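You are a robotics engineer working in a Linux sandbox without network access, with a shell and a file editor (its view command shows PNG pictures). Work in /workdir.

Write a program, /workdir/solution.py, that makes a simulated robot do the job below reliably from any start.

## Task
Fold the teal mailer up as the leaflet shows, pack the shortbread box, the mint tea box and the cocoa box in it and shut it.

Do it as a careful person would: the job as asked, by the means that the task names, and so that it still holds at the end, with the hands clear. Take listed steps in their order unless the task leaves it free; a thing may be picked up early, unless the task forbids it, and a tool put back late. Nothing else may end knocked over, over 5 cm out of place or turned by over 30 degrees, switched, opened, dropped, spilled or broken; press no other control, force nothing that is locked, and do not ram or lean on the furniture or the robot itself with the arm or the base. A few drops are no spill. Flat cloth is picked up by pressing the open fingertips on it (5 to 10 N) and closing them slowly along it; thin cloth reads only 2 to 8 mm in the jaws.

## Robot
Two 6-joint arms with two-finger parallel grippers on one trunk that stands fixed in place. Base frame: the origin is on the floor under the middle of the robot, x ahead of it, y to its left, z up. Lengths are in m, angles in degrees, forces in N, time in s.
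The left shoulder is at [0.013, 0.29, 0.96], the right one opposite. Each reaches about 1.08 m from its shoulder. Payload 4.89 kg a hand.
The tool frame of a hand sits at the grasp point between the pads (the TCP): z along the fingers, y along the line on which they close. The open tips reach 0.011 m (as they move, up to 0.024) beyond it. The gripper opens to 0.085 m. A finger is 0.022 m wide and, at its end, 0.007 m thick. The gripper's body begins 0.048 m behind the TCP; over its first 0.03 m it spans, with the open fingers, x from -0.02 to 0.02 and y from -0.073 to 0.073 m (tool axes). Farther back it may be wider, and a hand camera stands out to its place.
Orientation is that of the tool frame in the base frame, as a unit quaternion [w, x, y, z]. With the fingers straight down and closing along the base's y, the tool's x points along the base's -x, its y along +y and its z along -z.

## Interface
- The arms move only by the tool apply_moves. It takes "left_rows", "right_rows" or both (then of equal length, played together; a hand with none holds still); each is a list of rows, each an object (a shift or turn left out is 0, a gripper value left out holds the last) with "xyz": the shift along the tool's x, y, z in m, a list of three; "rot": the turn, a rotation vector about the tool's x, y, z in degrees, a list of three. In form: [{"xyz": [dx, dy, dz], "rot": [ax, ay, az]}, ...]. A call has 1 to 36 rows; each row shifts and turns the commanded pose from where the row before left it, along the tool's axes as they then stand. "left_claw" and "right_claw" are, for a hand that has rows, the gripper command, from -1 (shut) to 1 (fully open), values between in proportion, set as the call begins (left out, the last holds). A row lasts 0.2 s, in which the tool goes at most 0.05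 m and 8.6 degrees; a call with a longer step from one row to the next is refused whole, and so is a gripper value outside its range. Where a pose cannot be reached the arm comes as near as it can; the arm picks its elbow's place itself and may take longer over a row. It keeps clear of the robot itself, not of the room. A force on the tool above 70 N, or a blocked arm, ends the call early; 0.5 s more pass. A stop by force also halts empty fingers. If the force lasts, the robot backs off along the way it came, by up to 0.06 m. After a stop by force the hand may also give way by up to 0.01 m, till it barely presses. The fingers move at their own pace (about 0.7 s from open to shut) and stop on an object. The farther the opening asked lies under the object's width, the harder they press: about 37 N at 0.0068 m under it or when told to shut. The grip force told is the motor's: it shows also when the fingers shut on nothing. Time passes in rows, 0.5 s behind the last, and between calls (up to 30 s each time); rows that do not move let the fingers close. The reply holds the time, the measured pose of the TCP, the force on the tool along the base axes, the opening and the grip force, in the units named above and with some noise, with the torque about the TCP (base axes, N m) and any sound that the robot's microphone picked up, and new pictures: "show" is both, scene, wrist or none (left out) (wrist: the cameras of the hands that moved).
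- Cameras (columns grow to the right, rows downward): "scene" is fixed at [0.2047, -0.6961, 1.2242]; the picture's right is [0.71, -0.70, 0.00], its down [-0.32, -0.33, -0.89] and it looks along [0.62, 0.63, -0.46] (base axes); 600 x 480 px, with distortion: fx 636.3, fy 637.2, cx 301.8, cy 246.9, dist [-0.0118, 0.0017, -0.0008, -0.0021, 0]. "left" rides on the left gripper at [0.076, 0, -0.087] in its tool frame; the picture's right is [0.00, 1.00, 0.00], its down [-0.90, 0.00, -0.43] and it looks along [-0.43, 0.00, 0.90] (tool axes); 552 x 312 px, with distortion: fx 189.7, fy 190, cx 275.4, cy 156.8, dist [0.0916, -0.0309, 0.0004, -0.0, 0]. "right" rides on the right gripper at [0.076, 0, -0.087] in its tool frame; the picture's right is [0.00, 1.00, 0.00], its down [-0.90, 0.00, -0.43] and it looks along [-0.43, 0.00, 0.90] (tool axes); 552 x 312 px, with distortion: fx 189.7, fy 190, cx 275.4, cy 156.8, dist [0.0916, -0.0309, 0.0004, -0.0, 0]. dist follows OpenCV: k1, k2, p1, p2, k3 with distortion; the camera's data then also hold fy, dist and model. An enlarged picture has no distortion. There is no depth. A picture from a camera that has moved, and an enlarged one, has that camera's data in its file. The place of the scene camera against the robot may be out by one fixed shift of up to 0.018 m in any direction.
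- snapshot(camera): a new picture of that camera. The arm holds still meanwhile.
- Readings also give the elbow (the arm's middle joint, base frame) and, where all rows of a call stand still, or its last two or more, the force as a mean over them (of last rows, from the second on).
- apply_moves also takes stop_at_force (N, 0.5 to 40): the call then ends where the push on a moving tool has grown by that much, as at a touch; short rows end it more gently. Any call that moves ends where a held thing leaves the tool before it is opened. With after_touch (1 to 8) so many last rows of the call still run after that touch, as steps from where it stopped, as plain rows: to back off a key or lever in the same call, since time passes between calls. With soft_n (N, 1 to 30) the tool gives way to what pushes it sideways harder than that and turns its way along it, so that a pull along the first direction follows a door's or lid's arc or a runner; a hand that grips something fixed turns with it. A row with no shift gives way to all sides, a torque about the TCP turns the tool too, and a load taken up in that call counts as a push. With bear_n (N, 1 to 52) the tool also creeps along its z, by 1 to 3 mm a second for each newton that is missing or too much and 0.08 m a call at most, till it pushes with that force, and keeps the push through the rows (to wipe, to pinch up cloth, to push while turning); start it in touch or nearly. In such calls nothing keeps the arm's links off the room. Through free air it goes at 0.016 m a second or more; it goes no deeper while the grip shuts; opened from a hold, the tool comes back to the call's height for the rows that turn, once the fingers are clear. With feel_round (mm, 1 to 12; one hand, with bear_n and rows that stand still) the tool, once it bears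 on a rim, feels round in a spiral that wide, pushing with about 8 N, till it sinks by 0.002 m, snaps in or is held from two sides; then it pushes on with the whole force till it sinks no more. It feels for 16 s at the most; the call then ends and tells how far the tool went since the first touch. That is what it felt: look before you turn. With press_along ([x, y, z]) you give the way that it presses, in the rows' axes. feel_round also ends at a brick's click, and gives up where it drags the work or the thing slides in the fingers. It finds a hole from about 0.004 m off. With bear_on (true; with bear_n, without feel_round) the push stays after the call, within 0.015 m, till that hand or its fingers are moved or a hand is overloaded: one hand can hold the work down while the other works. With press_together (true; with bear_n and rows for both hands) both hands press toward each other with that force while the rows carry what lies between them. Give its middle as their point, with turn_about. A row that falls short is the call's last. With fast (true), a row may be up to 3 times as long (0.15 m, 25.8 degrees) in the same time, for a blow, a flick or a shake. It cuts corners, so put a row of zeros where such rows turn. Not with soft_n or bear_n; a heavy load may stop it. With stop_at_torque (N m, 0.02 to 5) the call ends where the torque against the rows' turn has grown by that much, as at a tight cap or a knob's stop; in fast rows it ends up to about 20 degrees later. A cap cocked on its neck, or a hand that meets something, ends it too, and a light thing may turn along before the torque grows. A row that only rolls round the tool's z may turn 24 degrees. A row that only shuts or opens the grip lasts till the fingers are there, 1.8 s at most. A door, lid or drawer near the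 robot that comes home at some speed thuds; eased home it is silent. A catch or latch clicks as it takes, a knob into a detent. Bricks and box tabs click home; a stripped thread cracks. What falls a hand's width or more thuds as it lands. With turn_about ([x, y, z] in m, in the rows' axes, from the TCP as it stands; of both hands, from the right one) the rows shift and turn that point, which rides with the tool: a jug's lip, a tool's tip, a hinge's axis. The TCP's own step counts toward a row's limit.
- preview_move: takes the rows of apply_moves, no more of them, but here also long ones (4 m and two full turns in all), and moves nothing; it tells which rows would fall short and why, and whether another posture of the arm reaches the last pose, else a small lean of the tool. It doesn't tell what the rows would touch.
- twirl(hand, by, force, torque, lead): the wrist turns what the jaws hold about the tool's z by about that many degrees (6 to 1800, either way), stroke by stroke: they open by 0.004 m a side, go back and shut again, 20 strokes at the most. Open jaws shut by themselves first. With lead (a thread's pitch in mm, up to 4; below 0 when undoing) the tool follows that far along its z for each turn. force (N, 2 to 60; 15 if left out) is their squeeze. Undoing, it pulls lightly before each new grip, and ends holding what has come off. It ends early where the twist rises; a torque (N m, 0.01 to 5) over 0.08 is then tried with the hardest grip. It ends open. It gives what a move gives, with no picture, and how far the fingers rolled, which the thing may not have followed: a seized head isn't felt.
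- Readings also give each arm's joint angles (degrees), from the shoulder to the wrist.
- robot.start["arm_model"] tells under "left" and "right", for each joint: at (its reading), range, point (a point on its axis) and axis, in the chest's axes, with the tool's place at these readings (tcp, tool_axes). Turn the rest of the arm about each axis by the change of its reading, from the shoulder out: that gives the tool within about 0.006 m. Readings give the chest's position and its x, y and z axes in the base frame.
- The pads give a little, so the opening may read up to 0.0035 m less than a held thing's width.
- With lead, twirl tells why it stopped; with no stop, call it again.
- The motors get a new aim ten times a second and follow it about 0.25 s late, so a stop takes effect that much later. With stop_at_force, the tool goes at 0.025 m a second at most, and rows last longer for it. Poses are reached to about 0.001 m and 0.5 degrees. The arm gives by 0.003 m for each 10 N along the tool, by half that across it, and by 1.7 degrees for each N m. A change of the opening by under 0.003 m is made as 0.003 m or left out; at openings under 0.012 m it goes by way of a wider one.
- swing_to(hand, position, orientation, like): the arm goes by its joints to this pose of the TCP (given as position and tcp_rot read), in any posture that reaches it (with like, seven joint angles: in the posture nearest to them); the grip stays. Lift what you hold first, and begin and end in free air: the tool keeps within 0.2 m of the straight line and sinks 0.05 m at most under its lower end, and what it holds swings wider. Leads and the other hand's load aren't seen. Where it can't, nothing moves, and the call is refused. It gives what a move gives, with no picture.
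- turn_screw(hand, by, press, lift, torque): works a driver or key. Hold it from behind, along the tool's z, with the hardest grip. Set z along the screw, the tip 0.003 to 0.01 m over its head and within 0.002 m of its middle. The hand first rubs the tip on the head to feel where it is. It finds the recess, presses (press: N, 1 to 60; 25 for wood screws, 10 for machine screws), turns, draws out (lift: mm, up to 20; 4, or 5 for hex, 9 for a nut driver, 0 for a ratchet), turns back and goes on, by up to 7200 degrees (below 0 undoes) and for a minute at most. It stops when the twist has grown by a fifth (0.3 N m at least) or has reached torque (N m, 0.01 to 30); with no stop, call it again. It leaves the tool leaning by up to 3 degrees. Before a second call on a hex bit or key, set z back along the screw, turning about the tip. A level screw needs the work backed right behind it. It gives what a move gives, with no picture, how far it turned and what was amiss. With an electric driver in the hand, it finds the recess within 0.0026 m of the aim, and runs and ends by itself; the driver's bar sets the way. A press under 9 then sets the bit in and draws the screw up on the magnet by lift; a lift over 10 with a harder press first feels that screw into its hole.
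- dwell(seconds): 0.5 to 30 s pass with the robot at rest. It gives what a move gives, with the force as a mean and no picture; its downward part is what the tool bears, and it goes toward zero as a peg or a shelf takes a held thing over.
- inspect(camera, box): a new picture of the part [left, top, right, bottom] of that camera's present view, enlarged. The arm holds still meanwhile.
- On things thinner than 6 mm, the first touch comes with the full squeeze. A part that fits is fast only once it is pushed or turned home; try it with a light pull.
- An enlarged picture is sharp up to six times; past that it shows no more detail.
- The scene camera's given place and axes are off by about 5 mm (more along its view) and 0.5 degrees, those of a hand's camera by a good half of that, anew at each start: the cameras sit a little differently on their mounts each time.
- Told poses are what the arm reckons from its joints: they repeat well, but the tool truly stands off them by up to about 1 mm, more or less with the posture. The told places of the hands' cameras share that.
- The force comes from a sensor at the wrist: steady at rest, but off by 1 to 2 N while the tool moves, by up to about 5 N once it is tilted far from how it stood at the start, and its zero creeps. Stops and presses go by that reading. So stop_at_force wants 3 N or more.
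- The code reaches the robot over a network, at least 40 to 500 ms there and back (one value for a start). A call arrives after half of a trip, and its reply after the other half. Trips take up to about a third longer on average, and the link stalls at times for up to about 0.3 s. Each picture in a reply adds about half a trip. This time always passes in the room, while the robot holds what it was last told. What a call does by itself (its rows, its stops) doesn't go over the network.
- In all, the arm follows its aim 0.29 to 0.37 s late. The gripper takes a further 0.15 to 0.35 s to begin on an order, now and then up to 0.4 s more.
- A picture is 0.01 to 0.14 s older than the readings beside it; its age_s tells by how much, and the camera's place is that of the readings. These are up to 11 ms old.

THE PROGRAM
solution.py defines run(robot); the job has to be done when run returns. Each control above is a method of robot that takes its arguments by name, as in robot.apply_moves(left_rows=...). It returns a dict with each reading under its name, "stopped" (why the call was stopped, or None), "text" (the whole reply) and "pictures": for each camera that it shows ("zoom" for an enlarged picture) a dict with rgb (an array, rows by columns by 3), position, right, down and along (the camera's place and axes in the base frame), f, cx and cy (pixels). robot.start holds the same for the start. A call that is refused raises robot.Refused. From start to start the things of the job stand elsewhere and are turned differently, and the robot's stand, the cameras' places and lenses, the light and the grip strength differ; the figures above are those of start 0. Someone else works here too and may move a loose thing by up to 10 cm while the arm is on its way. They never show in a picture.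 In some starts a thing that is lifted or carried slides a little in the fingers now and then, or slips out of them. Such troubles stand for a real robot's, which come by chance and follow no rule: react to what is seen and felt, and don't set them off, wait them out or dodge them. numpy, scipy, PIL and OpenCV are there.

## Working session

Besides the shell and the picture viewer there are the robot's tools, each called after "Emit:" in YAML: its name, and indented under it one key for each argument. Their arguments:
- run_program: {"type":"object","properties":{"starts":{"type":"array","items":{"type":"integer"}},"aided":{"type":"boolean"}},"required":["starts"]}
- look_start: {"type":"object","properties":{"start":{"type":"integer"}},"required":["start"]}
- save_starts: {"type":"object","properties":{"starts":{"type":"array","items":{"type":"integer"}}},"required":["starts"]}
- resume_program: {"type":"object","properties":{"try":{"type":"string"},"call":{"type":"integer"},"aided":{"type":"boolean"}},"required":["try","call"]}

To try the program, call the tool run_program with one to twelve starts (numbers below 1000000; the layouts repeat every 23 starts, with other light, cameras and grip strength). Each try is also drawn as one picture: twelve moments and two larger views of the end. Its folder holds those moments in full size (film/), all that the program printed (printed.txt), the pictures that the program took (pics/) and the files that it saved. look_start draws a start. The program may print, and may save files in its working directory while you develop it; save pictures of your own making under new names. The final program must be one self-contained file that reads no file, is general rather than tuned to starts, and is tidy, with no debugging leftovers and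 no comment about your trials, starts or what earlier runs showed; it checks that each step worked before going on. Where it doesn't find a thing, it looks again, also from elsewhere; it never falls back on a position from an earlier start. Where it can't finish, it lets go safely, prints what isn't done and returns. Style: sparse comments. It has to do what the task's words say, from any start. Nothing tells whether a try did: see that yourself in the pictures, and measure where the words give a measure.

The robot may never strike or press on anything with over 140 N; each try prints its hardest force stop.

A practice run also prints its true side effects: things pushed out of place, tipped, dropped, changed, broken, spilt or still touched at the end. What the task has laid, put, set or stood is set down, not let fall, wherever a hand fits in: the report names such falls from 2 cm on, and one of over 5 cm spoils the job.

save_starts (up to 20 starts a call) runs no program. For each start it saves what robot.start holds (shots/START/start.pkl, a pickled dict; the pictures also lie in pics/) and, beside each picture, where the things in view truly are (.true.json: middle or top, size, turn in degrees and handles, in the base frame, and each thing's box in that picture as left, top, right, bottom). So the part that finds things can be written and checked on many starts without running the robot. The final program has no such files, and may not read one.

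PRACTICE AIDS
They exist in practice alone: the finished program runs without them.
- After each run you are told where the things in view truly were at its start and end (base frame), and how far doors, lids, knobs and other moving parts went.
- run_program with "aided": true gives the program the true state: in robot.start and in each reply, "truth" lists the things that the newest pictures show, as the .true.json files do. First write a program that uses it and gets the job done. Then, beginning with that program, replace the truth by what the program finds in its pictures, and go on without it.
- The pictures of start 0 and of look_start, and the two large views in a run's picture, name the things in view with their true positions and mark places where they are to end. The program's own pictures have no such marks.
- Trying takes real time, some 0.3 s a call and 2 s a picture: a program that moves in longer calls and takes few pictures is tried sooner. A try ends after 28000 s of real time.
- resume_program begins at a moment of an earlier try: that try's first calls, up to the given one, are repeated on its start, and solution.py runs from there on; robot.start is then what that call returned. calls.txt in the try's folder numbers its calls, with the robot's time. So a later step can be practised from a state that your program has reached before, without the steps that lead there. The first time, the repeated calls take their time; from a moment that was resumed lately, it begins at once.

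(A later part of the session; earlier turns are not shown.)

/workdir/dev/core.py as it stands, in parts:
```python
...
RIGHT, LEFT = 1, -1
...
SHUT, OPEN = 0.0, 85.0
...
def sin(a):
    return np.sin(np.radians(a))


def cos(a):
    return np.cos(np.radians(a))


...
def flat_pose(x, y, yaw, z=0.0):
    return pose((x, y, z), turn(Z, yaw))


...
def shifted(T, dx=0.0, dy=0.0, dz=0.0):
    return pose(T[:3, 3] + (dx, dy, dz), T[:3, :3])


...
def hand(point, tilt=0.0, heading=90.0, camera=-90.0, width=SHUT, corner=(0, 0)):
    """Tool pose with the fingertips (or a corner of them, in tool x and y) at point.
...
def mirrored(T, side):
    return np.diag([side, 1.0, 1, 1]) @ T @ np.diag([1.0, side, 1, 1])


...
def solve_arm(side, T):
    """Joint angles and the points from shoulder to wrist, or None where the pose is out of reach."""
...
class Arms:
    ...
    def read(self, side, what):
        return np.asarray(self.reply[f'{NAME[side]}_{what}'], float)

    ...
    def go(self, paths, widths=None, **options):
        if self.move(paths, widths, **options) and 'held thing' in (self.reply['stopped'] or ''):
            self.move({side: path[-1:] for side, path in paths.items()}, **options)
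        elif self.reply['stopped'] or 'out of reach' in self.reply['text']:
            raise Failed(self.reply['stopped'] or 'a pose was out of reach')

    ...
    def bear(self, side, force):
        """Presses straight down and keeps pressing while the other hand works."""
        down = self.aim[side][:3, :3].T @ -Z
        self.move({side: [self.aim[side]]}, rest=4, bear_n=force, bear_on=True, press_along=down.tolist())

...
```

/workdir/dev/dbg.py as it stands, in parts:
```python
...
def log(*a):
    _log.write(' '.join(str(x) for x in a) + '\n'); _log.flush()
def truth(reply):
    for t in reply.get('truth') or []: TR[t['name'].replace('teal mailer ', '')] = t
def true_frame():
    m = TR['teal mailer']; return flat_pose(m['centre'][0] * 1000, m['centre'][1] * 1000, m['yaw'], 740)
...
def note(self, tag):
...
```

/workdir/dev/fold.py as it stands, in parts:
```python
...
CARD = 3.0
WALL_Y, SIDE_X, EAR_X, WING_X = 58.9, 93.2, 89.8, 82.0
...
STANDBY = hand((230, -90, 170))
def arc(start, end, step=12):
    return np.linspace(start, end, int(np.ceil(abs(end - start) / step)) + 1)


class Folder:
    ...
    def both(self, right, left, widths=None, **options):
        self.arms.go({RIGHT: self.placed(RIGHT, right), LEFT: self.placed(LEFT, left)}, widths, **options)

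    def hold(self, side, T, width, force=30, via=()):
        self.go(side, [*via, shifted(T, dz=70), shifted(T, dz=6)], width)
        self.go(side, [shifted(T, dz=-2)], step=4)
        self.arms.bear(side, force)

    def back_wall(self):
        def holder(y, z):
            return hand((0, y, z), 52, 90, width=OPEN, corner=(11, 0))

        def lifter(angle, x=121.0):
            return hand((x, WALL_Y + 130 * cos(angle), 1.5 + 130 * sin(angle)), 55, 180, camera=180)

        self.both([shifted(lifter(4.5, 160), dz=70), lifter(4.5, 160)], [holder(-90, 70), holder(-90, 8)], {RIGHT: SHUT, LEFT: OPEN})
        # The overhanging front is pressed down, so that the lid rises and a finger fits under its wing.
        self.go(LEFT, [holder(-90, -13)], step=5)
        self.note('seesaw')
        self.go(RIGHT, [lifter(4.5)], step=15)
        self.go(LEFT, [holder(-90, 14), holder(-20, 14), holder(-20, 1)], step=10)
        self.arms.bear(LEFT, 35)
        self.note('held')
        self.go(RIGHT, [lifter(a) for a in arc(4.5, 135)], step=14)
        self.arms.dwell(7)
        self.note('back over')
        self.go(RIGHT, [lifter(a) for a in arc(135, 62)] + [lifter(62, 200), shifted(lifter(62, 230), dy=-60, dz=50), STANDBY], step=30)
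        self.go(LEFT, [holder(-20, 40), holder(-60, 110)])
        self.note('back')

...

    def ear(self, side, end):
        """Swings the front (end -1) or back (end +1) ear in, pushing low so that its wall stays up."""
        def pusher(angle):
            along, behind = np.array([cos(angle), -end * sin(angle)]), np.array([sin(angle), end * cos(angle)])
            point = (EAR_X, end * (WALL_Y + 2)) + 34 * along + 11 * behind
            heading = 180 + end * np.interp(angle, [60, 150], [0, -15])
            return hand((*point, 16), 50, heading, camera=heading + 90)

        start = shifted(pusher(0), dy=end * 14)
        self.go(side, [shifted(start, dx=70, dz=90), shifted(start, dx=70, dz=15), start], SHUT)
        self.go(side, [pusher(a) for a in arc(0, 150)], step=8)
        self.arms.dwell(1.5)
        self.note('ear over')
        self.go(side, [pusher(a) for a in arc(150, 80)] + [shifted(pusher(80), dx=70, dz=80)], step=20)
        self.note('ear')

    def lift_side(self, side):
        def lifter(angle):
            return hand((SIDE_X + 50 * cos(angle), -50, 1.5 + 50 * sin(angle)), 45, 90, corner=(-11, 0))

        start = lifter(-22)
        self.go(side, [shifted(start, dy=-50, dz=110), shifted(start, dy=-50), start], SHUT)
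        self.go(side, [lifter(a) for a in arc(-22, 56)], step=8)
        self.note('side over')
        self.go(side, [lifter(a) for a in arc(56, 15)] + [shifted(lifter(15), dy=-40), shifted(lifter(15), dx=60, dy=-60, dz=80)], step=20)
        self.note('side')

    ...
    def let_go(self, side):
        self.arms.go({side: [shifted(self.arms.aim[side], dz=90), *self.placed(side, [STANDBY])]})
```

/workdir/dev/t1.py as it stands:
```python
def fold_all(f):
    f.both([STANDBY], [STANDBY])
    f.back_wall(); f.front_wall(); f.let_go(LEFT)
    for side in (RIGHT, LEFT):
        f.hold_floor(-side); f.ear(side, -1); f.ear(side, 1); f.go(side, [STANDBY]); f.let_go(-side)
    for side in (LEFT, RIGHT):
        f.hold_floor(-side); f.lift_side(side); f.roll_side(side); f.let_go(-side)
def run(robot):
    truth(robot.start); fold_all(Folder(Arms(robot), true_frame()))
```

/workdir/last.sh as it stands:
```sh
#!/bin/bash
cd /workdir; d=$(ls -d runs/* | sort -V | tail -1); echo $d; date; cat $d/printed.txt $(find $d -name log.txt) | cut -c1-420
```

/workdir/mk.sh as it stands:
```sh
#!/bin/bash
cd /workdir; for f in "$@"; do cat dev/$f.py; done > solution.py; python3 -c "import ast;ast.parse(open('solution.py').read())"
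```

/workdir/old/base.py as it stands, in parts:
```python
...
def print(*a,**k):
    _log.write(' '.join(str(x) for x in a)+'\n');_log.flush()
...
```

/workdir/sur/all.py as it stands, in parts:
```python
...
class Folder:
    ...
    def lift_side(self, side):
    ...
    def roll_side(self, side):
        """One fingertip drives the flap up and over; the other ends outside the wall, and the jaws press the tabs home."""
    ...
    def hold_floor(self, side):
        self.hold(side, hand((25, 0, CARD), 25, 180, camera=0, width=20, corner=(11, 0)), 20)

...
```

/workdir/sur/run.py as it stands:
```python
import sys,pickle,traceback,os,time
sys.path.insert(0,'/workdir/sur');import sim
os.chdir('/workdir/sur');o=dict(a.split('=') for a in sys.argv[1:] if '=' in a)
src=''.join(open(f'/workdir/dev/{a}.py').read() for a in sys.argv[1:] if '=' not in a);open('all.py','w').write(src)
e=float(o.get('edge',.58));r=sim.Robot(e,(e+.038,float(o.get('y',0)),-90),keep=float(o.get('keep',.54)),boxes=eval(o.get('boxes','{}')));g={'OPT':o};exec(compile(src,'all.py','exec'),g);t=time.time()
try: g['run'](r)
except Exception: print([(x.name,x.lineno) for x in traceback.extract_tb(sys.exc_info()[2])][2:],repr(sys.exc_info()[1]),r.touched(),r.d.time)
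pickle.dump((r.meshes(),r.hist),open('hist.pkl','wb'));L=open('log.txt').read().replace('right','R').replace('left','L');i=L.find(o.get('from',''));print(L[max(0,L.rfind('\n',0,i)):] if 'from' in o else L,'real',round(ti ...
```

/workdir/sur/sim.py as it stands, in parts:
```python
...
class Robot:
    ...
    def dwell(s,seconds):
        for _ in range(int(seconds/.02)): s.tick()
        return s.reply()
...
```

Emit:
resume_program:
  try: "016_start19"
  call: 26
  aided: true

```text
start 19: the program crashed; ended at 91 s after 18 calls; force stops 0; side effects: tea mailer is still touched; picture: runs/017_start19/film.png
truly, at the start (base frame, m): teal mailer middle [0.722, -0.105, 0.741], turned -92.0 degrees; shortbread box middle [0.722, -0.377, 0.755], turned -18.0 degrees; teal mailer inside top [0.726, -0.106, 0.743], turned -92.0 degrees; mint tea box middle [0.832, 0.192, 0.758], turned 29.0 degrees; cocoa box middle [0.965, -0.348, 0.757], turned -90.0 degrees; teal mailer right inner wall middle [0.714, -0.293, 0.741], turned to 0.0 degrees (shut 90.0, open 0.0); teal mailer right wall top middle [0.716, -0.261, 0.741], turned to 0.0 degrees (shut 90.0, open 0.0); teal mailer right front ear middle [0.63, -0.218, 0.741], turned to -0.0 degrees (shut 90.0, open 0.0); teal mailer right outer wall middle [0.717, -0.228, 0.741], turned to -0.0 degrees (shut 90.0, open 0.0); teal mailer left front ear middle [0.64, 0.014, 0.741], turned to -0.0 degrees (shut 90.0, open 0.0); teal mailer left inner wall middle [0.73, 0.083, 0.741], turned to 0.0 degrees (shut 90.0, open 0.0); teal mailer left wall top middle [0.729, 0.05, 0.741], turned to 0.0 degrees (shut 90.0, open 0.0); teal mailer right back ear middle [0.804, -0.225, 0.741], turned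 to 0.0 degrees (shut 90.0, open 0.0); teal mailer left outer wall middle [0.727, 0.018, 0.741], turned to -0.0 degrees (shut 90.0, open 0.0); teal mailer front wall middle [0.634, -0.102, 0.741], turned to 0.0 degrees (shut 90.0, open 0.0); teal mailer right lid wing middle [0.894, -0.216, 0.741], turned to 0.0 degrees (shut 90.0, open 0.0)
truly, at the end (base frame, m): teal mailer middle [0.604, -0.06, 0.741], turned -92.0 degrees; shortbread box middle [0.722, -0.377, 0.755], turned -18.0 degrees; teal mailer inside top [0.608, -0.06, 0.743], turned -92.0 degrees; mint tea box middle [0.832, 0.192, 0.758], turned 29.0 degrees; cocoa box middle [0.965, -0.348, 0.757], turned -90.0 degrees; teal mailer back wall middle [0.675, -0.063, 0.769], turned to 65.9 degrees (shut 90.0, open 0.0); teal mailer left outer wall middle [0.609, 0.063, 0.742], turned to 0.2 degrees (shut 90.0, open 0.0); teal mailer right front ear middle [0.512, -0.173, 0.741], turned to 0.1 degrees (shut 90.0, open 0.0); teal mailer front wall middle [0.516, -0.057, 0.741], turned to -1.1 degrees (shut 90.0, open 0.0); teal mailer left back ear middle [0.679, 0.053, 0.767], turned to 0.0 degrees (shut 90.0, open 0.0); teal mailer left wall top middle [0.61, 0.096, 0.742], turned to -0.0 degrees (shut 90.0, open 0.0); teal mailer lid middle [0.709, -0.064, 0.848], turned to 1.1 degrees (shut 90.0, open 0.0); teal mailer left front ear middle [0.521, 0.059, 0.741], turned to 0.0 degrees (shut 90.0, open 0.0); teal mailer left lid wing middle [0.714, 0.039, 0.849], turned to 0.0 degrees (shut 90.0, open 0.0); teal mailer right outer wall middle [0.599, -0.183, 0.742], turned to 0.0 degrees (shut 90.0, open 0.0); teal mailer left inner wall middle [0.611, 0.128, 0.742], turned to -0.0 degrees (shut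 90.0, open 0.0)
truly, parts that move: teal mailer right inner wall turns from 90 (shut) to 0 (open) degrees: 0 at the start, 0 to 0 on the way, -0 at the end; teal mailer right wall top turns from 90 (shut) to 0 (open) degrees: 0 at the start, 0 to 0 on the way, -0 at the end; teal mailer right front ear turns from 90 (shut) to 0 (open) degrees: -0 at the start, -0 to 0.1 on the way, 0.1 at the end; teal mailer right outer wall turns from 90 (shut) to 0 (open) degrees: -0 at the start, -0 to -0 on the way, 0 at the end; teal mailer left front ear turns from 90 (shut) to 0 (open) degrees: -0 at the start, -0 to -0 on the way, 0 at the end; teal mailer left inner wall turns from 90 (shut) to 0 (open) degrees: 0 at the start, 0 to 0 on the way, -0 at the end; teal mailer left wall top turns from 90 (shut) to 0 (open) degrees: 0 at the start, 0 to 0 on the way, -0 at the end; teal mailer right back ear turns from 90 (shut) to 0 (open) degrees: 0 at the start, 0 to 0.1 on the way, 0.1 at the end
Traceback (most recent call last):
  File "solution.py", line 356, in run
    f.back_wall(); f.front_wall(); f.let_go(LEFT)
                   ~~~~~~~~~~~~^^
  File "solution.py", line 249, in front_wall
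    self.go(RIGHT, [shifted(start, dy=-45, dz=110), shifted(start, dy=-45), start])
    ~~~~~~~^^^^^^^^^^^^^^^^^^^^^^^^^^^^^^^^^^^^^^^^^^^^^^^^^^^^^^^^^^^^^^^^^^^^^^^^
  File "solution.py", line 211, in go
    self.arms.go({side: self.placed(side, path)}, None if width is None else {side: width}, **options)
    ~~~~~~~~~~~~^^^^^^^^^^^^^^^^^^^^^^^^^^^^^^^^^^^^^^^^^^^^^^^^^^^^^^^^^^^^^^^^^^^^^^^^^^^^^^^^^^^^^^
  File "solution.py", line 176, in go
    raise Failed(self.reply['stopped'] or 'a pose was out of reach')
<run_path>.Failed: a pose was out of reach
```

```bash
cd /workdir && ./last.sh
```

```text
runs/017_start19
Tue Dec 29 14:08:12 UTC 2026
Traceback (most recent call last):
  File "solution.py", line 356, in run
    f.back_wall(); f.front_wall(); f.let_go(LEFT)
                   ~~~~~~~~~~~~^^
  File "solution.py", line 249, in front_wall
    self.go(RIGHT, [shifted(start, dy=-45, dz=110), shifted(start, dy=-45), start])
    ~~~~~~~^^^^^^^^^^^^^^^^^^^^^^^^^^^^^^^^^^^^^^^^^^^^^^^^^^^^^^^^^^^^^^^^^^^^^^^^
  File "solution.py", line 211, in go
    self.arms.go({side: self.placed(side, path)}, None if width is None else {side: width}, **options)
    ~~~~~~~~~~~~^^^^^^^^^^^^^^^^^^^^^^^^^^^^^^^^^^^^^^^^^^^^^^^^^^^^^^^^^^^^^^^^^^^^^^^^^^^^^^^^^^^^^^
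  File "solution.py", line 176, in go
    raise Failed(self.reply['stopped'] or 'a pose was out of reach')
<run_path>.Failed: a pose was out of reach
  50.8 seesaw      off [ 0. -3.] 0.0 tilt 16 | | L [ 2. -0.  2.] 85 R [ 0. -0. -1.] 0 
  58.6 held        off [ 0. -1.] 0.0 tilt 0 | bw=8 l=4 rlw=10 | L [-5. -0. 34.] 86 R [ 1. -1. -2.] 0 
  72.8 back over   off [ 0. -1.] 0.0 tilt 0 | bw=120 l=6 rlw=36 | L [-4. -0. 34.] 86 R [ 1.  1. -1.] 0 
  81.5 back        off [ 0. -1.] 0.0 tilt 0 | bw=66 rlw=19 | L [1. 1. 1.] 85 R [-1.  0.  0.] 0 
```

View /workdir/runs/017_start19/film.png

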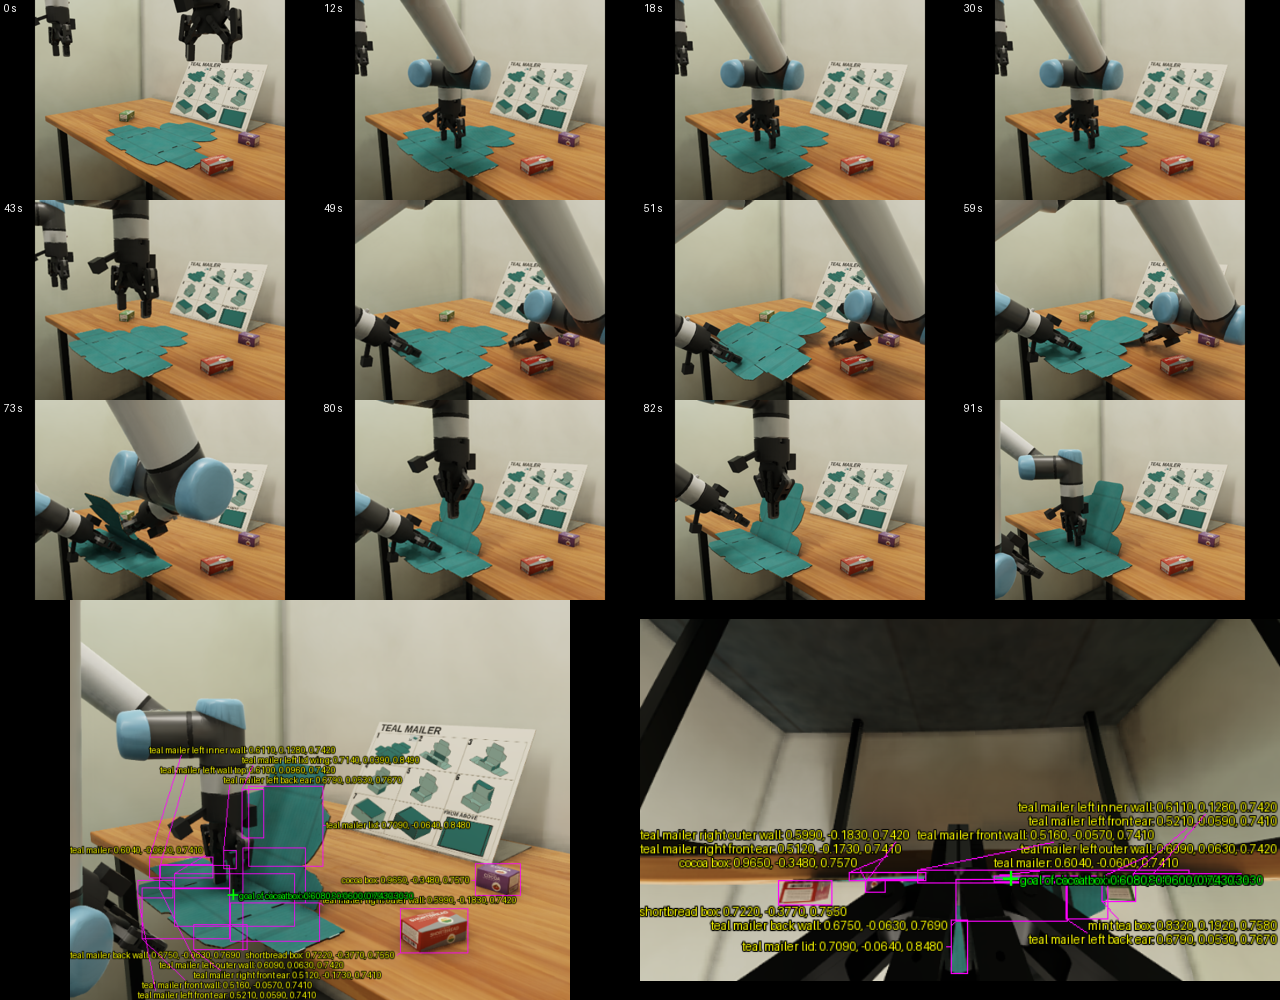

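```bash
cd /workdir && cat runs/017_start19/calls.txt | tail -20 | tr '\n' ';'; python3 - <<'E'
import sys;sys.path.insert(0,'/workdir')
exec(open('dev/core.py').read()+open('dev/fold.py').read())
np.set_printoptions(precision=0,suppress=True,linewidth=200)
M=flat_pose(605,-60,-92,740)
st=hand((62, -WALL_Y - 45 * cos(-26), 1.5 + 45 * sin(-26)), 45, 90, corner=(-11, 0))
for T in [STANDBY,shifted(st, dy=-45, dz=110), shifted(st, dy=-45), st]:
    q,p=solve_arm(1,M@T);print(q,p.ravel())
q,p=solve_arm(-1,M@mirrored(hand((32, 10, CARD), width=45),-1));print(q,p.ravel())
E
```

```text
25 39.7 s apply_moves;26 43.1 s apply_moves;27 43.6 s snapshot;28 48.7 s apply_moves;29 50.8 s apply_moves;30 51.2 s snapshot;31 53.0 s apply_moves;32 56.5 s apply_moves;33 58.6 s apply_moves;34 59.0 s snapshot;35 64.8 s apply_moves;36 72.8 s dwell;37 73.2 s snapshot;38 79.9 s apply_moves;39 81.5 s apply_moves;40 81.9 s snapshot;41 84.9 s apply_moves;42 86.3 s apply_moves;43 88.3 s apply_moves;44 91.2 s apply_moves;[ -0.   2. 120. 122.  90.   2.] [  75. -413. 1385.  407. -414. 1176.  407. -287. 1176.  507. -287. 1176.]
[ 36.  28. 142. 208. 116.  29.] [ 217. -299. 1336.  273. -259.  950.  199. -156.  950.  263. -110. 1012.]
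[ 36.  51. 138. 228. 116.  29.] [ 325. -222. 1227.  273. -259.  840.  199. -156.  840.  263. -110.  902.]
[ 31.  51. 134. 225. 113.  25.] [ 337. -242. 1229.  308. -260.  838.  242. -152.  838.  308. -112.  902.]
[ 28.  45.  85. 130.  90.  26.] [ 323.  272. 1259.  588.  131. 1006.  528.   19. 1006.  616.  -28. 1006.]
```

```bash
cd /workdir && sed -i "s/raise Failed(self.reply\['stopped'\] or 'a pose was out of reach')/raise Failed(self.reply['stopped'] or next(line for line in self.reply['text'].splitlines() if 'out of reach' in line))/" dev/core.py && cat > dev/t3.py <<'E'
def run(robot):
    a = Arms(robot); out = []
    a.go({LEFT: [hand((500, 500, 950))]})
    for y in (-20, -200):
      for tilt, heading in ((35, 0), (45, 0), (45, 20), (45, 40), (55, 40), (55, 60), (70,0), (70,30)):
        z = 720 if tilt < 70 else 900
        lo, hi = 330, 620; txt = ''
        for it in range(5):
            x = (lo + hi) / 2
            T = hand((x, y, z), tilt, heading, camera=heading + 180); D = np.linalg.inv(a.aim[RIGHT]) @ T
            r = robot.preview_move(right_rows=[{'xyz': (D[:3, 3] / 1000).tolist(), 'rot': Rotation.from_matrix(D[:3, :3]).as_rotvec(degrees=True).tolist()}])
            ok = 'short' not in r['text']
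            if ok: hi = x
            else: lo = x; txt = r['text']
        s = solve_arm(RIGHT, hand((hi, y, z), tilt, heading, camera=heading + 180))
        log(y, tilt, heading, round(hi), *([s[0].round(), s[1][1:].round().ravel()] if s else []), txt[:110].replace('\n', ' '))
E
./mk.sh core fold dbg t3
```

```text
(no output)
```

Emit:
resume_program:
  try: "016_start19"
  call: 26
  aided: true

```text
start 19: the program ran to its end; ended at 83 s after 81 calls; force stops 0; side effects: none; picture: runs/018_start19/film.png
truly, at the start (base frame, m): teal mailer middle [0.722, -0.105, 0.741], turned -92.0 degrees; shortbread box middle [0.722, -0.377, 0.755], turned -18.0 degrees; teal mailer inside top [0.726, -0.106, 0.743], turned -92.0 degrees; mint tea box middle [0.832, 0.192, 0.758], turned 29.0 degrees; cocoa box middle [0.965, -0.348, 0.757], turned -90.0 degrees; teal mailer right inner wall middle [0.714, -0.293, 0.741], turned to 0.0 degrees (shut 90.0, open 0.0); teal mailer right wall top middle [0.716, -0.261, 0.741], turned to 0.0 degrees (shut 90.0, open 0.0); teal mailer right front ear middle [0.63, -0.218, 0.741], turned to -0.0 degrees (shut 90.0, open 0.0); teal mailer right outer wall middle [0.717, -0.228, 0.741], turned to -0.0 degrees (shut 90.0, open 0.0); teal mailer left front ear middle [0.64, 0.014, 0.741], turned to -0.0 degrees (shut 90.0, open 0.0); teal mailer left inner wall middle [0.73, 0.083, 0.741], turned to 0.0 degrees (shut 90.0, open 0.0); teal mailer left wall top middle [0.729, 0.05, 0.741], turned to 0.0 degrees (shut 90.0, open 0.0); teal mailer right back ear middle [0.804, -0.225, 0.741], turned to 0.0 degrees (shut 90.0, open 0.0); teal mailer left outer wall middle [0.727, 0.018, 0.741],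 turned to -0.0 degrees (shut 90.0, open 0.0); teal mailer front wall middle [0.634, -0.102, 0.741], turned to 0.0 degrees (shut 90.0, open 0.0); teal mailer right lid wing middle [0.894, -0.216, 0.741], turned to 0.0 degrees (shut 90.0, open 0.0)
truly, at the end (base frame, m): teal mailer middle [0.605, -0.06, 0.741], turned -92.0 degrees; shortbread box middle [0.722, -0.377, 0.755], turned -18.0 degrees; teal mailer inside top [0.609, -0.06, 0.743], turned -92.0 degrees; mint tea box middle [0.832, 0.192, 0.758], turned 29.0 degrees; cocoa box middle [0.965, -0.348, 0.757], turned -90.0 degrees; teal mailer right inner wall middle [0.599, -0.248, 0.742], turned to -0.0 degrees (shut 90.0, open 0.0); teal mailer right front ear middle [0.514, -0.173, 0.742], turned to 0.1 degrees (shut 90.0, open 0.0); teal mailer right wall top middle [0.6, -0.216, 0.742], turned to -0.0 degrees (shut 90.0, open 0.0); teal mailer right outer wall middle [0.601, -0.183, 0.742], turned to 0.0 degrees (shut 90.0, open 0.0); teal mailer right back ear middle [0.688, -0.179, 0.742], turned to 0.1 degrees (shut 90.0, open 0.0); teal mailer front wall middle [0.516, -0.057, 0.742], turned to 0.1 degrees (shut 90.0, open 0.0); teal mailer back wall middle [0.693, -0.063, 0.742], turned to 0.0 degrees (shut 90.0, open 0.0); teal mailer right lid wing middle [0.778, -0.17, 0.742], turned to 0.0 degrees (shut 90.0, open 0.0); teal mailer left front ear middle [0.521, 0.059, 0.742], turned to 0.0 degrees (shut 90.0, open 0.0); teal mailer lid middle [0.78, -0.066, 0.741], turned to -0.0 degrees (shut 90.0, open 0.0); teal mailer left outer wall middle [0.609, 0.063, 0.742], turned to 0.0 degrees (shut 90.0, open 0.0)
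truly, parts that move: teal mailer right inner wall turns from 90 (shut) to 0 (open) degrees: 0 at the start, 0 to 0 on the way, -0 at the end; teal mailer right wall top turns from 90 (shut) to 0 (open) degrees: 0 at the start, 0 to 0 on the way, -0 at the end; teal mailer right front ear turns from 90 (shut) to 0 (open) degrees: -0 at the start, -0 to 0.1 on the way, 0.1 at the end; teal mailer right outer wall turns from 90 (shut) to 0 (open) degrees: -0 at the start, -0 to -0 on the way, 0 at the end; teal mailer left front ear turns from 90 (shut) to 0 (open) degrees: -0 at the start, -0 to -0 on the way, 0 at the end; teal mailer left inner wall turns from 90 (shut) to 0 (open) degrees: 0 at the start, 0 to 0 on the way, -0 at the end; teal mailer left wall top turns from 90 (shut) to 0 (open) degrees: 0 at the start, 0 to 0 on the way, -0 at the end; teal mailer right back ear turns from 90 (shut) to 0 (open) degrees: 0 at the start, 0 to 0.1 on the way, 0.1 at the end
```

```bash
cd /workdir && ./last.sh
```

```text
runs/018_start19
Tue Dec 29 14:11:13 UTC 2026
-20 35 0 339 [ 54.  39. 135. 197. 118.  48.] [ 234. -170.  900.  132.  -95.  900.  186.  -20.  938.] 
-20 45 0 339 [ 58.  46. 135. 209. 127.  49.] [ 212. -162.  861.  104.  -95.  861.  151.  -20.  908.] 
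-20 45 20 439 [ 39.  51. 134. 228. 103.  14.] [ 285. -229.  839.  206. -130.  839.  262.  -84.  908.] right hand would fall short: row 1 (row 1: the arm would meet the robot's body; short by 0.008 m and 1.0 degre
-20 45 40 412 [ 31.  52. 140. 237.  83.  -7.] [ 271. -286.  838.  206. -177.  838.  267. -141.  908.] right hand would fall short: row 1 (row 1: the arm would meet the robot's body; short by 0.008 m and 1.0 degre
-20 55 40 439 [ 27.  61. 137. 253.  80.  -7.] [ 278. -300.  791.  220. -187.  791.  272. -160.  873.] right hand would fall short: row 1 (row 1: the arm would meet the robot's body; short by 0.028 m and 6.0 degre
-20 55 60 402 [ 17.  62. 142. 250.  56. -28.] [ 264. -350.  800.  227. -229.  800.  294. -209.  873.] right hand would fall short: row 1 (row 1: the arm would meet the robot's body; short by 0.017 m and 4.0 degre
-20 70 0 339 [ 66.  36. 135. 219. 149.  38.] [ 178. -133.  917.   62.  -81.  917.   89.  -20.  991.] 
-20 70 30 339 [ 49.  40. 149. 258. 108.   7.] [ 195. -256.  898.   99. -172.  898.  123. -145.  991.] 
-200 35 0 366 [ 25.  50. 157. 239. 104.  21.] [ 191. -351.  884.  137. -236.  884.  214. -200.  938.] right hand would fall short: row 1 (row 1: the arm would meet the robot's body; short by 0.008 m and 1.0 degre
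-200 45 0 466 [ 20.  55. 146. 244. 104.  14.] [ 252. -344.  840.  209. -224.  840.  278. -200.  908.] right hand would fall short: row 1 (row 1: the arm would meet the robot's body; short by 0.003 m and 1.0 degre
-200 45 20 466 [  5.  59. 151. 254.  80. -11.] [ 229. -397.  839.  218. -271.  839.  289. -264.  908.] right hand would fall short: row 1 (row 1: the arm would meet the robot's body; short by 0.003 m and 1.0 degre
-200 45 40 475 [ -8.  55. 152. 241.  59. -38.] [ 232. -436.  852.  249. -310.  852.  331. -321.  908.] right hand would fall short: row 1 (row 1: the arm would meet the robot's body; short by 0.005 m and 1.0 degre
-200 55 40 502 [-12.  65. 147. 253.  50. -36.] [ 236. -449.  806.  262. -325.  806.  335. -340.  873.] right hand would fall short: row 1 (row 1: the arm would meet the robot's body; short by 0.004 m and 1.0 degre
-200 55 60 466 [-21.  56. 152. 221.  36. -74.] [ 221. -473.  850.  266. -354.  850.  357. -389.  873.] right hand would fall short: row 1 (row 1: the arm would meet the robot's body; short by 0.014 m and 5.0 degre
-200 70 0 393 [ 35.  44. 157. 268. 122.  13.] [ 182. -328.  900.  110. -223.  900.  143. -200.  991.] right hand would fall short: row 1 (row 1: the arm would meet the robot's body; short by 0.034 m and 14.0 degr
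-200 70 30 484 [-11.  45. 159. 269.  52. -17.] [ 200. -441.  901.  225. -316.  901.  268. -325.  991.] right hand would fall short: row 1 (row 1: the arm would meet the robot's body; short by 0.017 m and 13.0 degr
```

```bash
cd /workdir && python3 - <<'E'
s=open('dev/fold.py').read()
a=s.index("    def back_wall(self):");b=s.index("    def ear(self")
s=s[:a]+'''    @staticmethod
    def behind_back(angle, x=121.0, radius=130.0, heading=180.0):
        return hand((x, WALL_Y + radius * cos(angle), 1.5 + radius * sin(angle)), 55, heading, camera=heading)

    def start_back_wall(self):
        """Pressing the overhanging front down tips the lid up, so that a finger fits under its wing."""
        def holder(y, z):
            return hand((32, y, z), width=45)

        lifter = self.behind_back
        self.both([shifted(lifter(4.5, 160), dz=70), lifter(4.5, 160)], [holder(-90, 70), holder(-90, 8)], {RIGHT: SHUT, LEFT: 45})
        self.go(LEFT, [holder(-90, -13)], step=5)
        self.note('seesaw')
        self.go(RIGHT, [lifter(4.5)], step=15)
        self.go(LEFT, [holder(-90, 22), holder(4, 22), holder(4, 1)], step=12)
        self.arms.bear(LEFT, 30)
        self.go(RIGHT, [lifter(a) for a in arc(4.5, 84)], step=14)
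        self.note('back up')
        self.go(RIGHT, [lifter(a) for a in arc(84, 32)] + [lifter(32, 175), shifted(lifter(32, 200), dz=70), STANDBY], step=30)
        self.note('back')

    def front_wall(self, over=140):
        def pusher(angle):
            return hand((64, -WALL_Y - 45 * cos(angle), 1.5 + 45 * sin(angle)), 38, 90, corner=(-11, 0))

        start = pusher(-28)
        self.go(RIGHT, [shifted(start, dy=-35, dz=110), shifted(start, dy=-35), start])
        self.go(RIGHT, [pusher(a) for a in arc(-28, over - 4)], step=8)
        self.arms.dwell(7)
        self.note('front over')
        self.go(RIGHT, [pusher(a) for a in arc(over - 4, 66)] + [shifted(pusher(66), dy=-30, dz=70), STANDBY], step=20)
        self.note('front')

    def back_wall(self, over=140):
        lifter = self.behind_back
        self.hold(LEFT, hand((185, 5, CARD), 12, 180, camera=0, width=75, corner=(11, 0)), 75, via=[shifted(hand((60, 0, 130)))])
        self.go(RIGHT, [shifted(lifter(32, 200), dz=70), lifter(32, 175), lifter(32)])
        self.go(RIGHT, [lifter(a) for a in arc(32, 106)], step=14)
        self.note('back up')
        self.go(RIGHT, [lifter(106, 112, 130, 230), lifter(106, 60, 110, 230), lifter(102, 30, 48, 240)], step=14)
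        self.note('slid')
        self.go(RIGHT, [lifter(a, 30, 48, 240) for a in arc(102, over - 7)], step=6)
        self.arms.dwell(7)
        self.note('back over')
        self.go(RIGHT, [lifter(a, 30, 48, 240) for a in arc(over - 7, 90)] + [shifted(lifter(80, 30, 48, 240), dy=25, dz=10)], step=20)
        self.go(RIGHT, [shifted(lifter(80, 200, 48, 220), dy=45, dz=30), shifted(lifter(80, 230, 130), dy=-30), STANDBY])
        self.note('back')

'''+s[b:]
s=s.replace("hand((SIDE_X + 50 * cos(angle), -50, 1.5 + 50 * sin(angle)), 45, 90, corner=(-11, 0))","hand((SIDE_X + 50 * cos(angle), -50, 1.5 + 50 * sin(angle)), 38, 90, corner=(-11, 0))").replace("lifter(-22)","lifter(-25)").replace("arc(-22, 56)","arc(-25, 50)").replace("arc(56, 15)","arc(50, 15)")
open('dev/fold.py','w').write(s)
s=open('dev/t1.py').read()
s=s.replace("f.back_wall(); f.front_wall(); f.let_go(LEFT)","f.start_back_wall(); f.front_wall(); f.back_wall(); f.let_go(LEFT)")
open('dev/t1.py','w').write(s)
s=open('dev/fold.py').read()
s=s.replace("via=[shifted(hand((60, 0, 130)))]","via=[hand((32, 4, 90)), hand((185, -10, 110))]")
open('dev/fold.py','w').write(s)
E
python3 sur/run.py core fold dbg t1 | cut -c1-330 | head -36
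```

```text
[('fold_all', 372), ('roll_side', 321), ('go', 211), ('go', 176)] Failed('force over 70 N') [left:pad1~left outer wall 50] [left:pad-1~left inner wall 1627] [left:pad-1~left front ear 1017] [left:back-1~left front ear 115] [left:pad-1~left outer wall 1707] [left:back-1~left inner wall 1743] [left:pad-1~left wall top 445] [left:b
   6.1 seesaw      off [-0. -3.] 0.0 tilt 20.8 | | L [0. 0. 1.] 45 R [0. 0. 0.] 0 [L:pad1~front wall 1] [L:pad-1~front wall 1] peak 4
  16.3 back up     off [-0. -1.] 0.4 tilt 0.0 | bw=83 l=8 rlw=10 | L [-1.  1. 30.] 45 R [-0.  2. -1.] 0 [L:pad1~front wall 1] [L:pad-1~front wall 1] [R:pad-1~R lid wing 5] [R:back-1~R lid wing 4] [L:wrist~tuck flap 0] peak 30
  21.6 back        off [-0. -1.] 0.4 tilt 0.0 | bw=36 l=5 rlw=7 | L [-0.  1. 30.] 45 R [0. 0. 0.] 0 [L:wrist~tuck flap 0] [R:back-1~R lid wing 2] peak 30
  37.2 front over  off [-0. -0.] 0.6 tilt 0.0 | bw=35 fw=132 lfe=-11 l=3 rfe=-11 rlw=4 | L [-0.  3. 30.] 45 R [  0. -10.  10.] 0 [R:pad1~front wall 8] [R:pad-1~front wall 7] peak 31
  41.9 front       off [-0. -0.] 0.6 tilt 0.0 | bw=35 fw=78 lfe=-7 l=3 rfe=-7 rlw=4 | L [-0.  2. 30.] 45 R [0. 0. 0.] 0 [R:pad1~front wall 8] [R:pad-1~front wall 6] peak 30
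  57.2 back up     off [-2.  2.] 1.6 tilt 0.0 | bw=22 fw=76 lfe=-6 l=2 rfe=-6 rlw=10 | L [-2. -1. 30.] 75 R [0. 0. 0.] 0 [L:pad1~L inner wall 14] [L:pad-1~L inner wall 16] [R:pad1~R lid wing 22] [R:pad-1~R lid wing 16] peak 56
  61.1 slid        off [-2.  2.] 1.6 tilt 0.0 | bw=22 fw=76 lfe=-5 rfe=-5 rlw=10 | L [-1. -0. 30.] 75 R [0. 0. 0.] 0 [L:pad1~L inner wall 8] [L:pad-1~L inner wall 7] peak 30
  70.0 back over   off [-2.  2.] 1.6 tilt 0.0 | bw=23 fw=75 lfe=-5 rfe=-5 rlw=9 | L [-0.  0. 30.] 75 R [0. 0. 0.] 0 [L:pad1~L inner wall 8] [L:pad-1~L inner wall 7] peak 30
  76.8 back        off [-2.  2.] 1.6 tilt 0.0 | bw=23 fw=75 lfe=-4 rfe=-4 rlw=9 | L [ 0.  0. 30.] 75 R [0. 0. 0.] 0 [L:pad1~L inner wall 8] [L:pad-1~L inner wall 7] peak 30
  94.5 ear over    off [-2.  2.] 1.6 tilt 0.0 | bw=24 fw=71 lfe=-3 rfe=150 rlw=8 | L [ 2. -0. 30.] 20 R [1. 1. 1.] 0 [L:pad1~L inner wall 7] [L:pad-1~L inner wall 6] [R:pad1~R front ear 4] peak 31
  97.6 ear         off [-2.  2.] 1.5 tilt 0.0 | bw=24 fw=70 lfe=-3 rfe=87 rlw=8 | L [ 2. -0. 30.] 20 R [0. 0. 0.] 0 [R:pad1~R front ear 3] peak 30
 104.5 ear over    off [-3.  2.] 1.6 tilt 0.0 | bw=22 fw=70 lfe=-3 rfe=86 rlw=8 | L [ 1. -0. 30.] 20 R [0. 0. 0.] 0 [R:pad-1~R back ear 7] peak 30
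 107.6 ear         off [-3.  2.] 1.6 tilt 0.0 | bw=22 fw=70 lfe=-3 rfe=86 rlw=8 | L [ 1. -0. 30.] 20 R [0. 0. 0.] 0  peak 30
 127.2 ear over    off [-2.  2.] 1.6 tilt 0.0 | bw=23 fw=73 lfe=148 rfe=86 rlw=7 | L [-1.  1.  1.] 0 R [-2.  0. 30.] 20 [L:pad-1~L front ear 3] peak 31
 130.3 ear         off [-2.  2.] 1.6 tilt 0.0 | bw=24 fw=73 lfe=85 rfe=86 rlw=7 | L [0. 0. 0.] 0 R [-2.  0. 30.] 20 [L:pad-1~L front ear 2] peak 30
 137.2 ear over    off [-2.  2.] 1.5 tilt 0.0 | bw=22 fw=73 lfe=85 rfe=86 rlw=7 | L [0. 0. 0.] 0 R [-1.  0. 30.] 20 [L:pad1~L back ear 12] peak 30
 140.3 ear         off [-2.  2.] 1.5 tilt 0.0 | bw=22 fw=73 lfe=85 rfe=85 rlw=7 | L [0. 0. 0.] 0 R [-1.  0. 30.] 20  peak 30
 158.2 side over   off [-2.  3.] 1.0 tilt 0.0 | bw=24 fw=72 lfe=84 low=68 rfe=85 rlw=7 | L [-2. -1. -2.] 0 R [-3.  2. 30.] 20 [L:pad1~L outer wall 3] [L:pad-1~L outer wall 8] [L:back-1~L outer wall 7] peak 39
 161.1 side        off [-2.  3.] 1.0 tilt 0.0 | bw=24 fw=72 lfe=84 low=34 rfe=85 rlw=7 | L [0. 0. 0.] 0 R [-2.  2. 30.] 20 [L:back-1~L outer wall 4] [L:pad-1~L outer wall 2] peak 30
 164.0 under       off [-2.  3.] 1.0 tilt 0.0 | bw=24 fw=72 lfe=84 low=36 rfe=85 rlw=7 | L [-0.  0. -0.] 45 R [-2.  1. 30.] 20 [L:back-1~L inner wall 0] peak 30
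 167.1 up          off [-1.  3.] 1.0 tilt 0.0 | bw=24 fw=72 lfe=90 liw=2 low=90 lwt=3 rfe=85 rlw=6 | L [-1.  0.  1.] 45 R [-1.  1. 30.] 20 [L:back-1~L inner wall 1] [L:pad-1~L inner wall 1] peak 30
 172.0 curled      off [-2.  3.] 1.0 tilt 0.0 | bw=24 fw=69 lfe=95 liw=99 low=92 lwt=30 rfe=85 rlw=6 | L [ 2. -0. 10.] 45 R [-1.  0. 30.] 20 [L:pad-1~L inner wall 53] peak 59
 174.0 squeeze 45  off [-2.  3.] 1.0 tilt 0.0 | bw=24 fw=70 lfe=93 liw=102 low=91 lwt=30 rfe=85 rlw=6 | L [-2.  0.  6.] 46 R [-1.  0. 30.] 20 [L:pad-1~L inner wall 9] [L:pad1~L outer wall 5] peak 30
 176.0 squeeze 33  off [-2.  3.] 1.0 tilt 0.0 | bw=24 fw=72 lfe=89 liw=114 low=89 lwt=30 rfe=85 rlw=6 | L [-1.  0.  6.] 36 R [-1.  0. 30.] 20 [L:pad1~L outer wall 17] [L:pad-1~L inner wall 20] peak 30
 178.0 squeeze 22  off [-2.  3.] 0.9 tilt 0.0 | bw=25 fw=73 lfe=89 liw=118 low=89 lwt=35 rfe=85 rlw=6 | L [5. 1. 5.] 27 R [-3. -0. 30.] 20 [L:pad1~L outer wall 29] [L:pad-1~L inner wall 36] peak 31
 180.0 squeeze 12  off [-3.  3.] 0.8 tilt 0.0 | bw=25 fw=76 lfe=89 liw=121 low=89 lwt=44 rfe=85 rlw=6 | L [3. 1. 4.] 18 R [-6. -0. 30.] 20 [L:pad1~L outer wall 26] [L:pad-1~L inner wall 39] peak 32
 181.1 squeezed    off [-2.  3.] 0.8 tilt 0.0 | bw=25 fw=77 lfe=89 liw=124 low=90 lwt=51 rfe=85 rlw=6 | L [-15.   1.   4.] 11 R [-2. -0. 29.] 20 [L:pad1~L outer wall 20] [L:pad-1~L inner wall 34] peak 31
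 real 16
```

```bash
cd /workdir && python3 - <<'E'
s=open('dev/fold.py').read()
s=s.replace("arc(4.5, 84)","arc(4.5, 76)").replace("arc(84, 32)] + [lifter(32, 175), shifted(lifter(32, 200), dz=70)","arc(76, 14)] + [lifter(14, 175), shifted(lifter(14, 200), dz=100)")
s=s.replace("[shifted(lifter(32, 200), dz=70), lifter(32, 175), lifter(32)]","[shifted(lifter(12, 200), dz=100), lifter(12, 175), lifter(12)]").replace("arc(32, 106)","arc(12, 106)")
open('dev/fold.py','w').write(s)
E
python3 sur/run.py core fold dbg t1 | cut -c1-330 | head -18
```

```text
   6.1 seesaw      off [-0. -3.] 0.0 tilt 20.8 | | L [0. 0. 1.] 45 R [0. 0. 0.] 0 [L:pad1~front wall 1] [L:pad-1~front wall 1] peak 4
  15.9 back up     off [-0. -0.] 0.4 tilt 0.0 | bw=75 l=8 rlw=9 | L [-1.  2. 30.] 45 R [-0.  1. -1.] 0 [L:pad1~front wall 1] [L:pad-1~front wall 1] [R:pad-1~R lid wing 5] [R:back-1~R lid wing 3] peak 30
  21.6 back        off [-0. -1.] 0.4 tilt 0.0 | bw=32 l=5 rlw=7 | L [-0.  1. 30.] 45 R [0. 0. 0.] 0 [R:back-1~R lid wing 2] peak 30
  37.2 front over  off [-0.  0.] 0.6 tilt 0.0 | bw=31 fw=132 lfe=-11 l=3 rfe=-11 rlw=4 | L [-0.  3. 30.] 45 R [  0. -10.  10.] 0 [R:pad1~front wall 8] [R:pad-1~front wall 7] peak 31
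  41.9 front       off [-0. -0.] 0.6 tilt 0.0 | bw=31 fw=78 lfe=-7 l=2 rfe=-7 rlw=4 | L [-0.  2. 30.] 45 R [0. 0. 0.] 0 [R:pad1~front wall 8] [R:pad-1~front wall 6] peak 30
  57.8 back up     off [-0. -3.] -0.3 tilt 3.7 | bw=106 fw=77 lfe=-6 l=3 rfe=-6 rlw=10 | L [ 1. -1. 30.] 75 R [1. 1. 0.] 0 [L:pad1~L inner wall 10] [L:pad-1~L inner wall 9] [R:pad-1~R lid wing 1] [R:back-1~R lid wing 3] peak 38
  61.7 slid        off [-0. -4.] -0.6 tilt 0.0 | bw=105 fw=76 lfe=-5 l=2 rfe=-5 rlw=7 | L [ 0. -0. 30.] 75 R [1. 2. 2.] 0 [R:back-1~R lid wing 3] [L:pad1~L inner wall 8] [L:pad-1~L inner wall 8] [R:pad-1~R lid wing 2] [R:pad-1~lid 5] [R:pad-1~back wall 4] peak 32
  70.6 back over   off [-0. -7.] -1.4 tilt 0.0 | bw=128 fw=76 lbe=-7 lfe=-5 l=2 rbe=-7 rfe=-5 rlw=6 | L [-0. -0. 30.] 75 R [ 1.  6. 10.] 0 [R:pad-1~back wall 15] [L:pad1~L inner wall 8] [L:pad-1~L inner wall 7] peak 30
  77.4 back        off [-1. -8.] -1.5 tilt 0.0 | bw=72 fw=75 lbe=-7 lfe=-4 l=2 rbe=-7 rfe=-4 rlw=5 | L [-0.  0. 30.] 75 R [0. 0. 0.] 0 [R:pad-1~back wall 11] [L:pad1~L inner wall 8] [L:pad-1~L inner wall 8] [R:pad-1~lid 1] peak 30
  95.1 ear over    off [-10.  -8.] -7.3 tilt 0.0 | bw=70 fw=74 lbe=-5 lfe=-3 rbe=-5 rfe=111 rlw=3 | L [-4.  1. 30.] 20 R [ 1. -0.  0.] 0 [L:pad1~L inner wall 6] [L:pad-1~L inner wall 6] [R:pad1~R front ear 46] peak 78
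  98.2 ear         off [-10.  -8.] -7.3 tilt 0.0 | bw=70 fw=74 lbe=-5 lfe=-3 rbe=-5 rfe=63 rlw=2 | L [-3.  1. 30.] 20 R [0. 0. 0.] 0 [R:pad1~R front ear 1] peak 31
 105.1 ear over    off [-10.  -8.] -7.3 tilt 0.0 | bw=53 fw=74 lbe=-4 lfe=-3 rbe=169 rfe=63 rlw=2 | L [-2.  0. 30.] 20 R [ 1. -3.  3.] 0 [R:pad1~R back ear 10] [R:pad-1~R back ear 9] peak 30
 108.2 ear         off [-10.  -8.] -7.3 tilt 0.0 | bw=56 fw=74 lbe=-4 lfe=-3 rbe=98 rfe=63 rlw=2 | L [-2.  0. 30.] 20 R [0. 0. 0.] 0 [R:pad-1~R back ear 7] [R:pad1~R back ear 2] peak 30
 127.8 ear over    off [-9. -8.] -7.3 tilt 0.0 | bw=57 fw=72 lbe=-3 lfe=156 rbe=97 rfe=62 | L [-0.  1.  1.] 0 R [-2.  0. 30.] 20 [L:inner1~L front ear 1] [L:pad-1~L front ear 6] peak 31
 130.9 ear         off [-9. -8.] -7.3 tilt 0.0 | bw=57 fw=71 lbe=-3 lfe=90 rbe=97 rfe=62 | L [0. 0. 0.] 0 R [-2.  0. 30.] 20 [L:pad-1~L front ear 2] peak 30
 137.8 ear over    off [ 1. -9.] -11.0 tilt 0.0 | bw=66 fw=71 lbe=-5 lfe=89 rbe=96 rfe=62 | L [0. 0. 0.] 0 R [ 6. -3. 30.] 20 [L:pad-1~L back ear 62] peak 69
 140.9 ear         off [ 1. -9.] -11.0 tilt 0.0 | bw=66 fw=71 lbe=-4 lfe=89 rbe=96 rfe=62 | L [0. 0. 0.] 0 R [ 4. -2. 30.] 20  peak 31
 158.8 side over   off [ 1. -9.] -11.0 tilt 0.0 | bw=66 fw=71 lbe=-3 lfe=89 rbe=96 rfe=61 | L [0. 0. 0.] 0 R [-3.  0. 30.] 20  peak 31
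```

```bash
cd /workdir && cat >> dev/dbg.py <<'E'
def relocate(self):
    a = self.arms
    truth(a.reply if 'OPT' in globals() else a.robot.snapshot(camera='scene'))
    self.frame = true_frame()
Folder.relocate = relocate

E
cat > dev/t1.py <<'E'
def run(robot):
    a = Arms(robot); f = Folder(a, None); f.relocate()
    f.both([STANDBY], [STANDBY])
    f.start_back_wall(); f.front_wall(); f.back_wall(); f.let_go(LEFT)
    for side in (RIGHT, LEFT):
        f.relocate(); f.hold_floor(-side); f.ear(side, -1); f.ear(side, 1); f.go(side, [STANDBY]); f.let_go(-side)
    if 'OPT' in globals():
        for side in (LEFT, RIGHT):
            f.relocate(); f.hold_floor(-side); f.lift_side(side); f.roll_side(side); f.let_go(-side)
    f.note('end')
E
./mk.sh core fold dbg t1
cat > last.sh <<'E'
#!/bin/bash
cd /workdir; d=$(ls -d runs/* | sort -V | tail -1); echo $d; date; grep -v '^  *[\^~]\|frozen\|robot_link\|runpy' $d/printed.txt | tail -${1:-8} | cut -c1-300; cat $(find $d -name log.txt) | cut -c1-420
E
```

```text
(no output)
```

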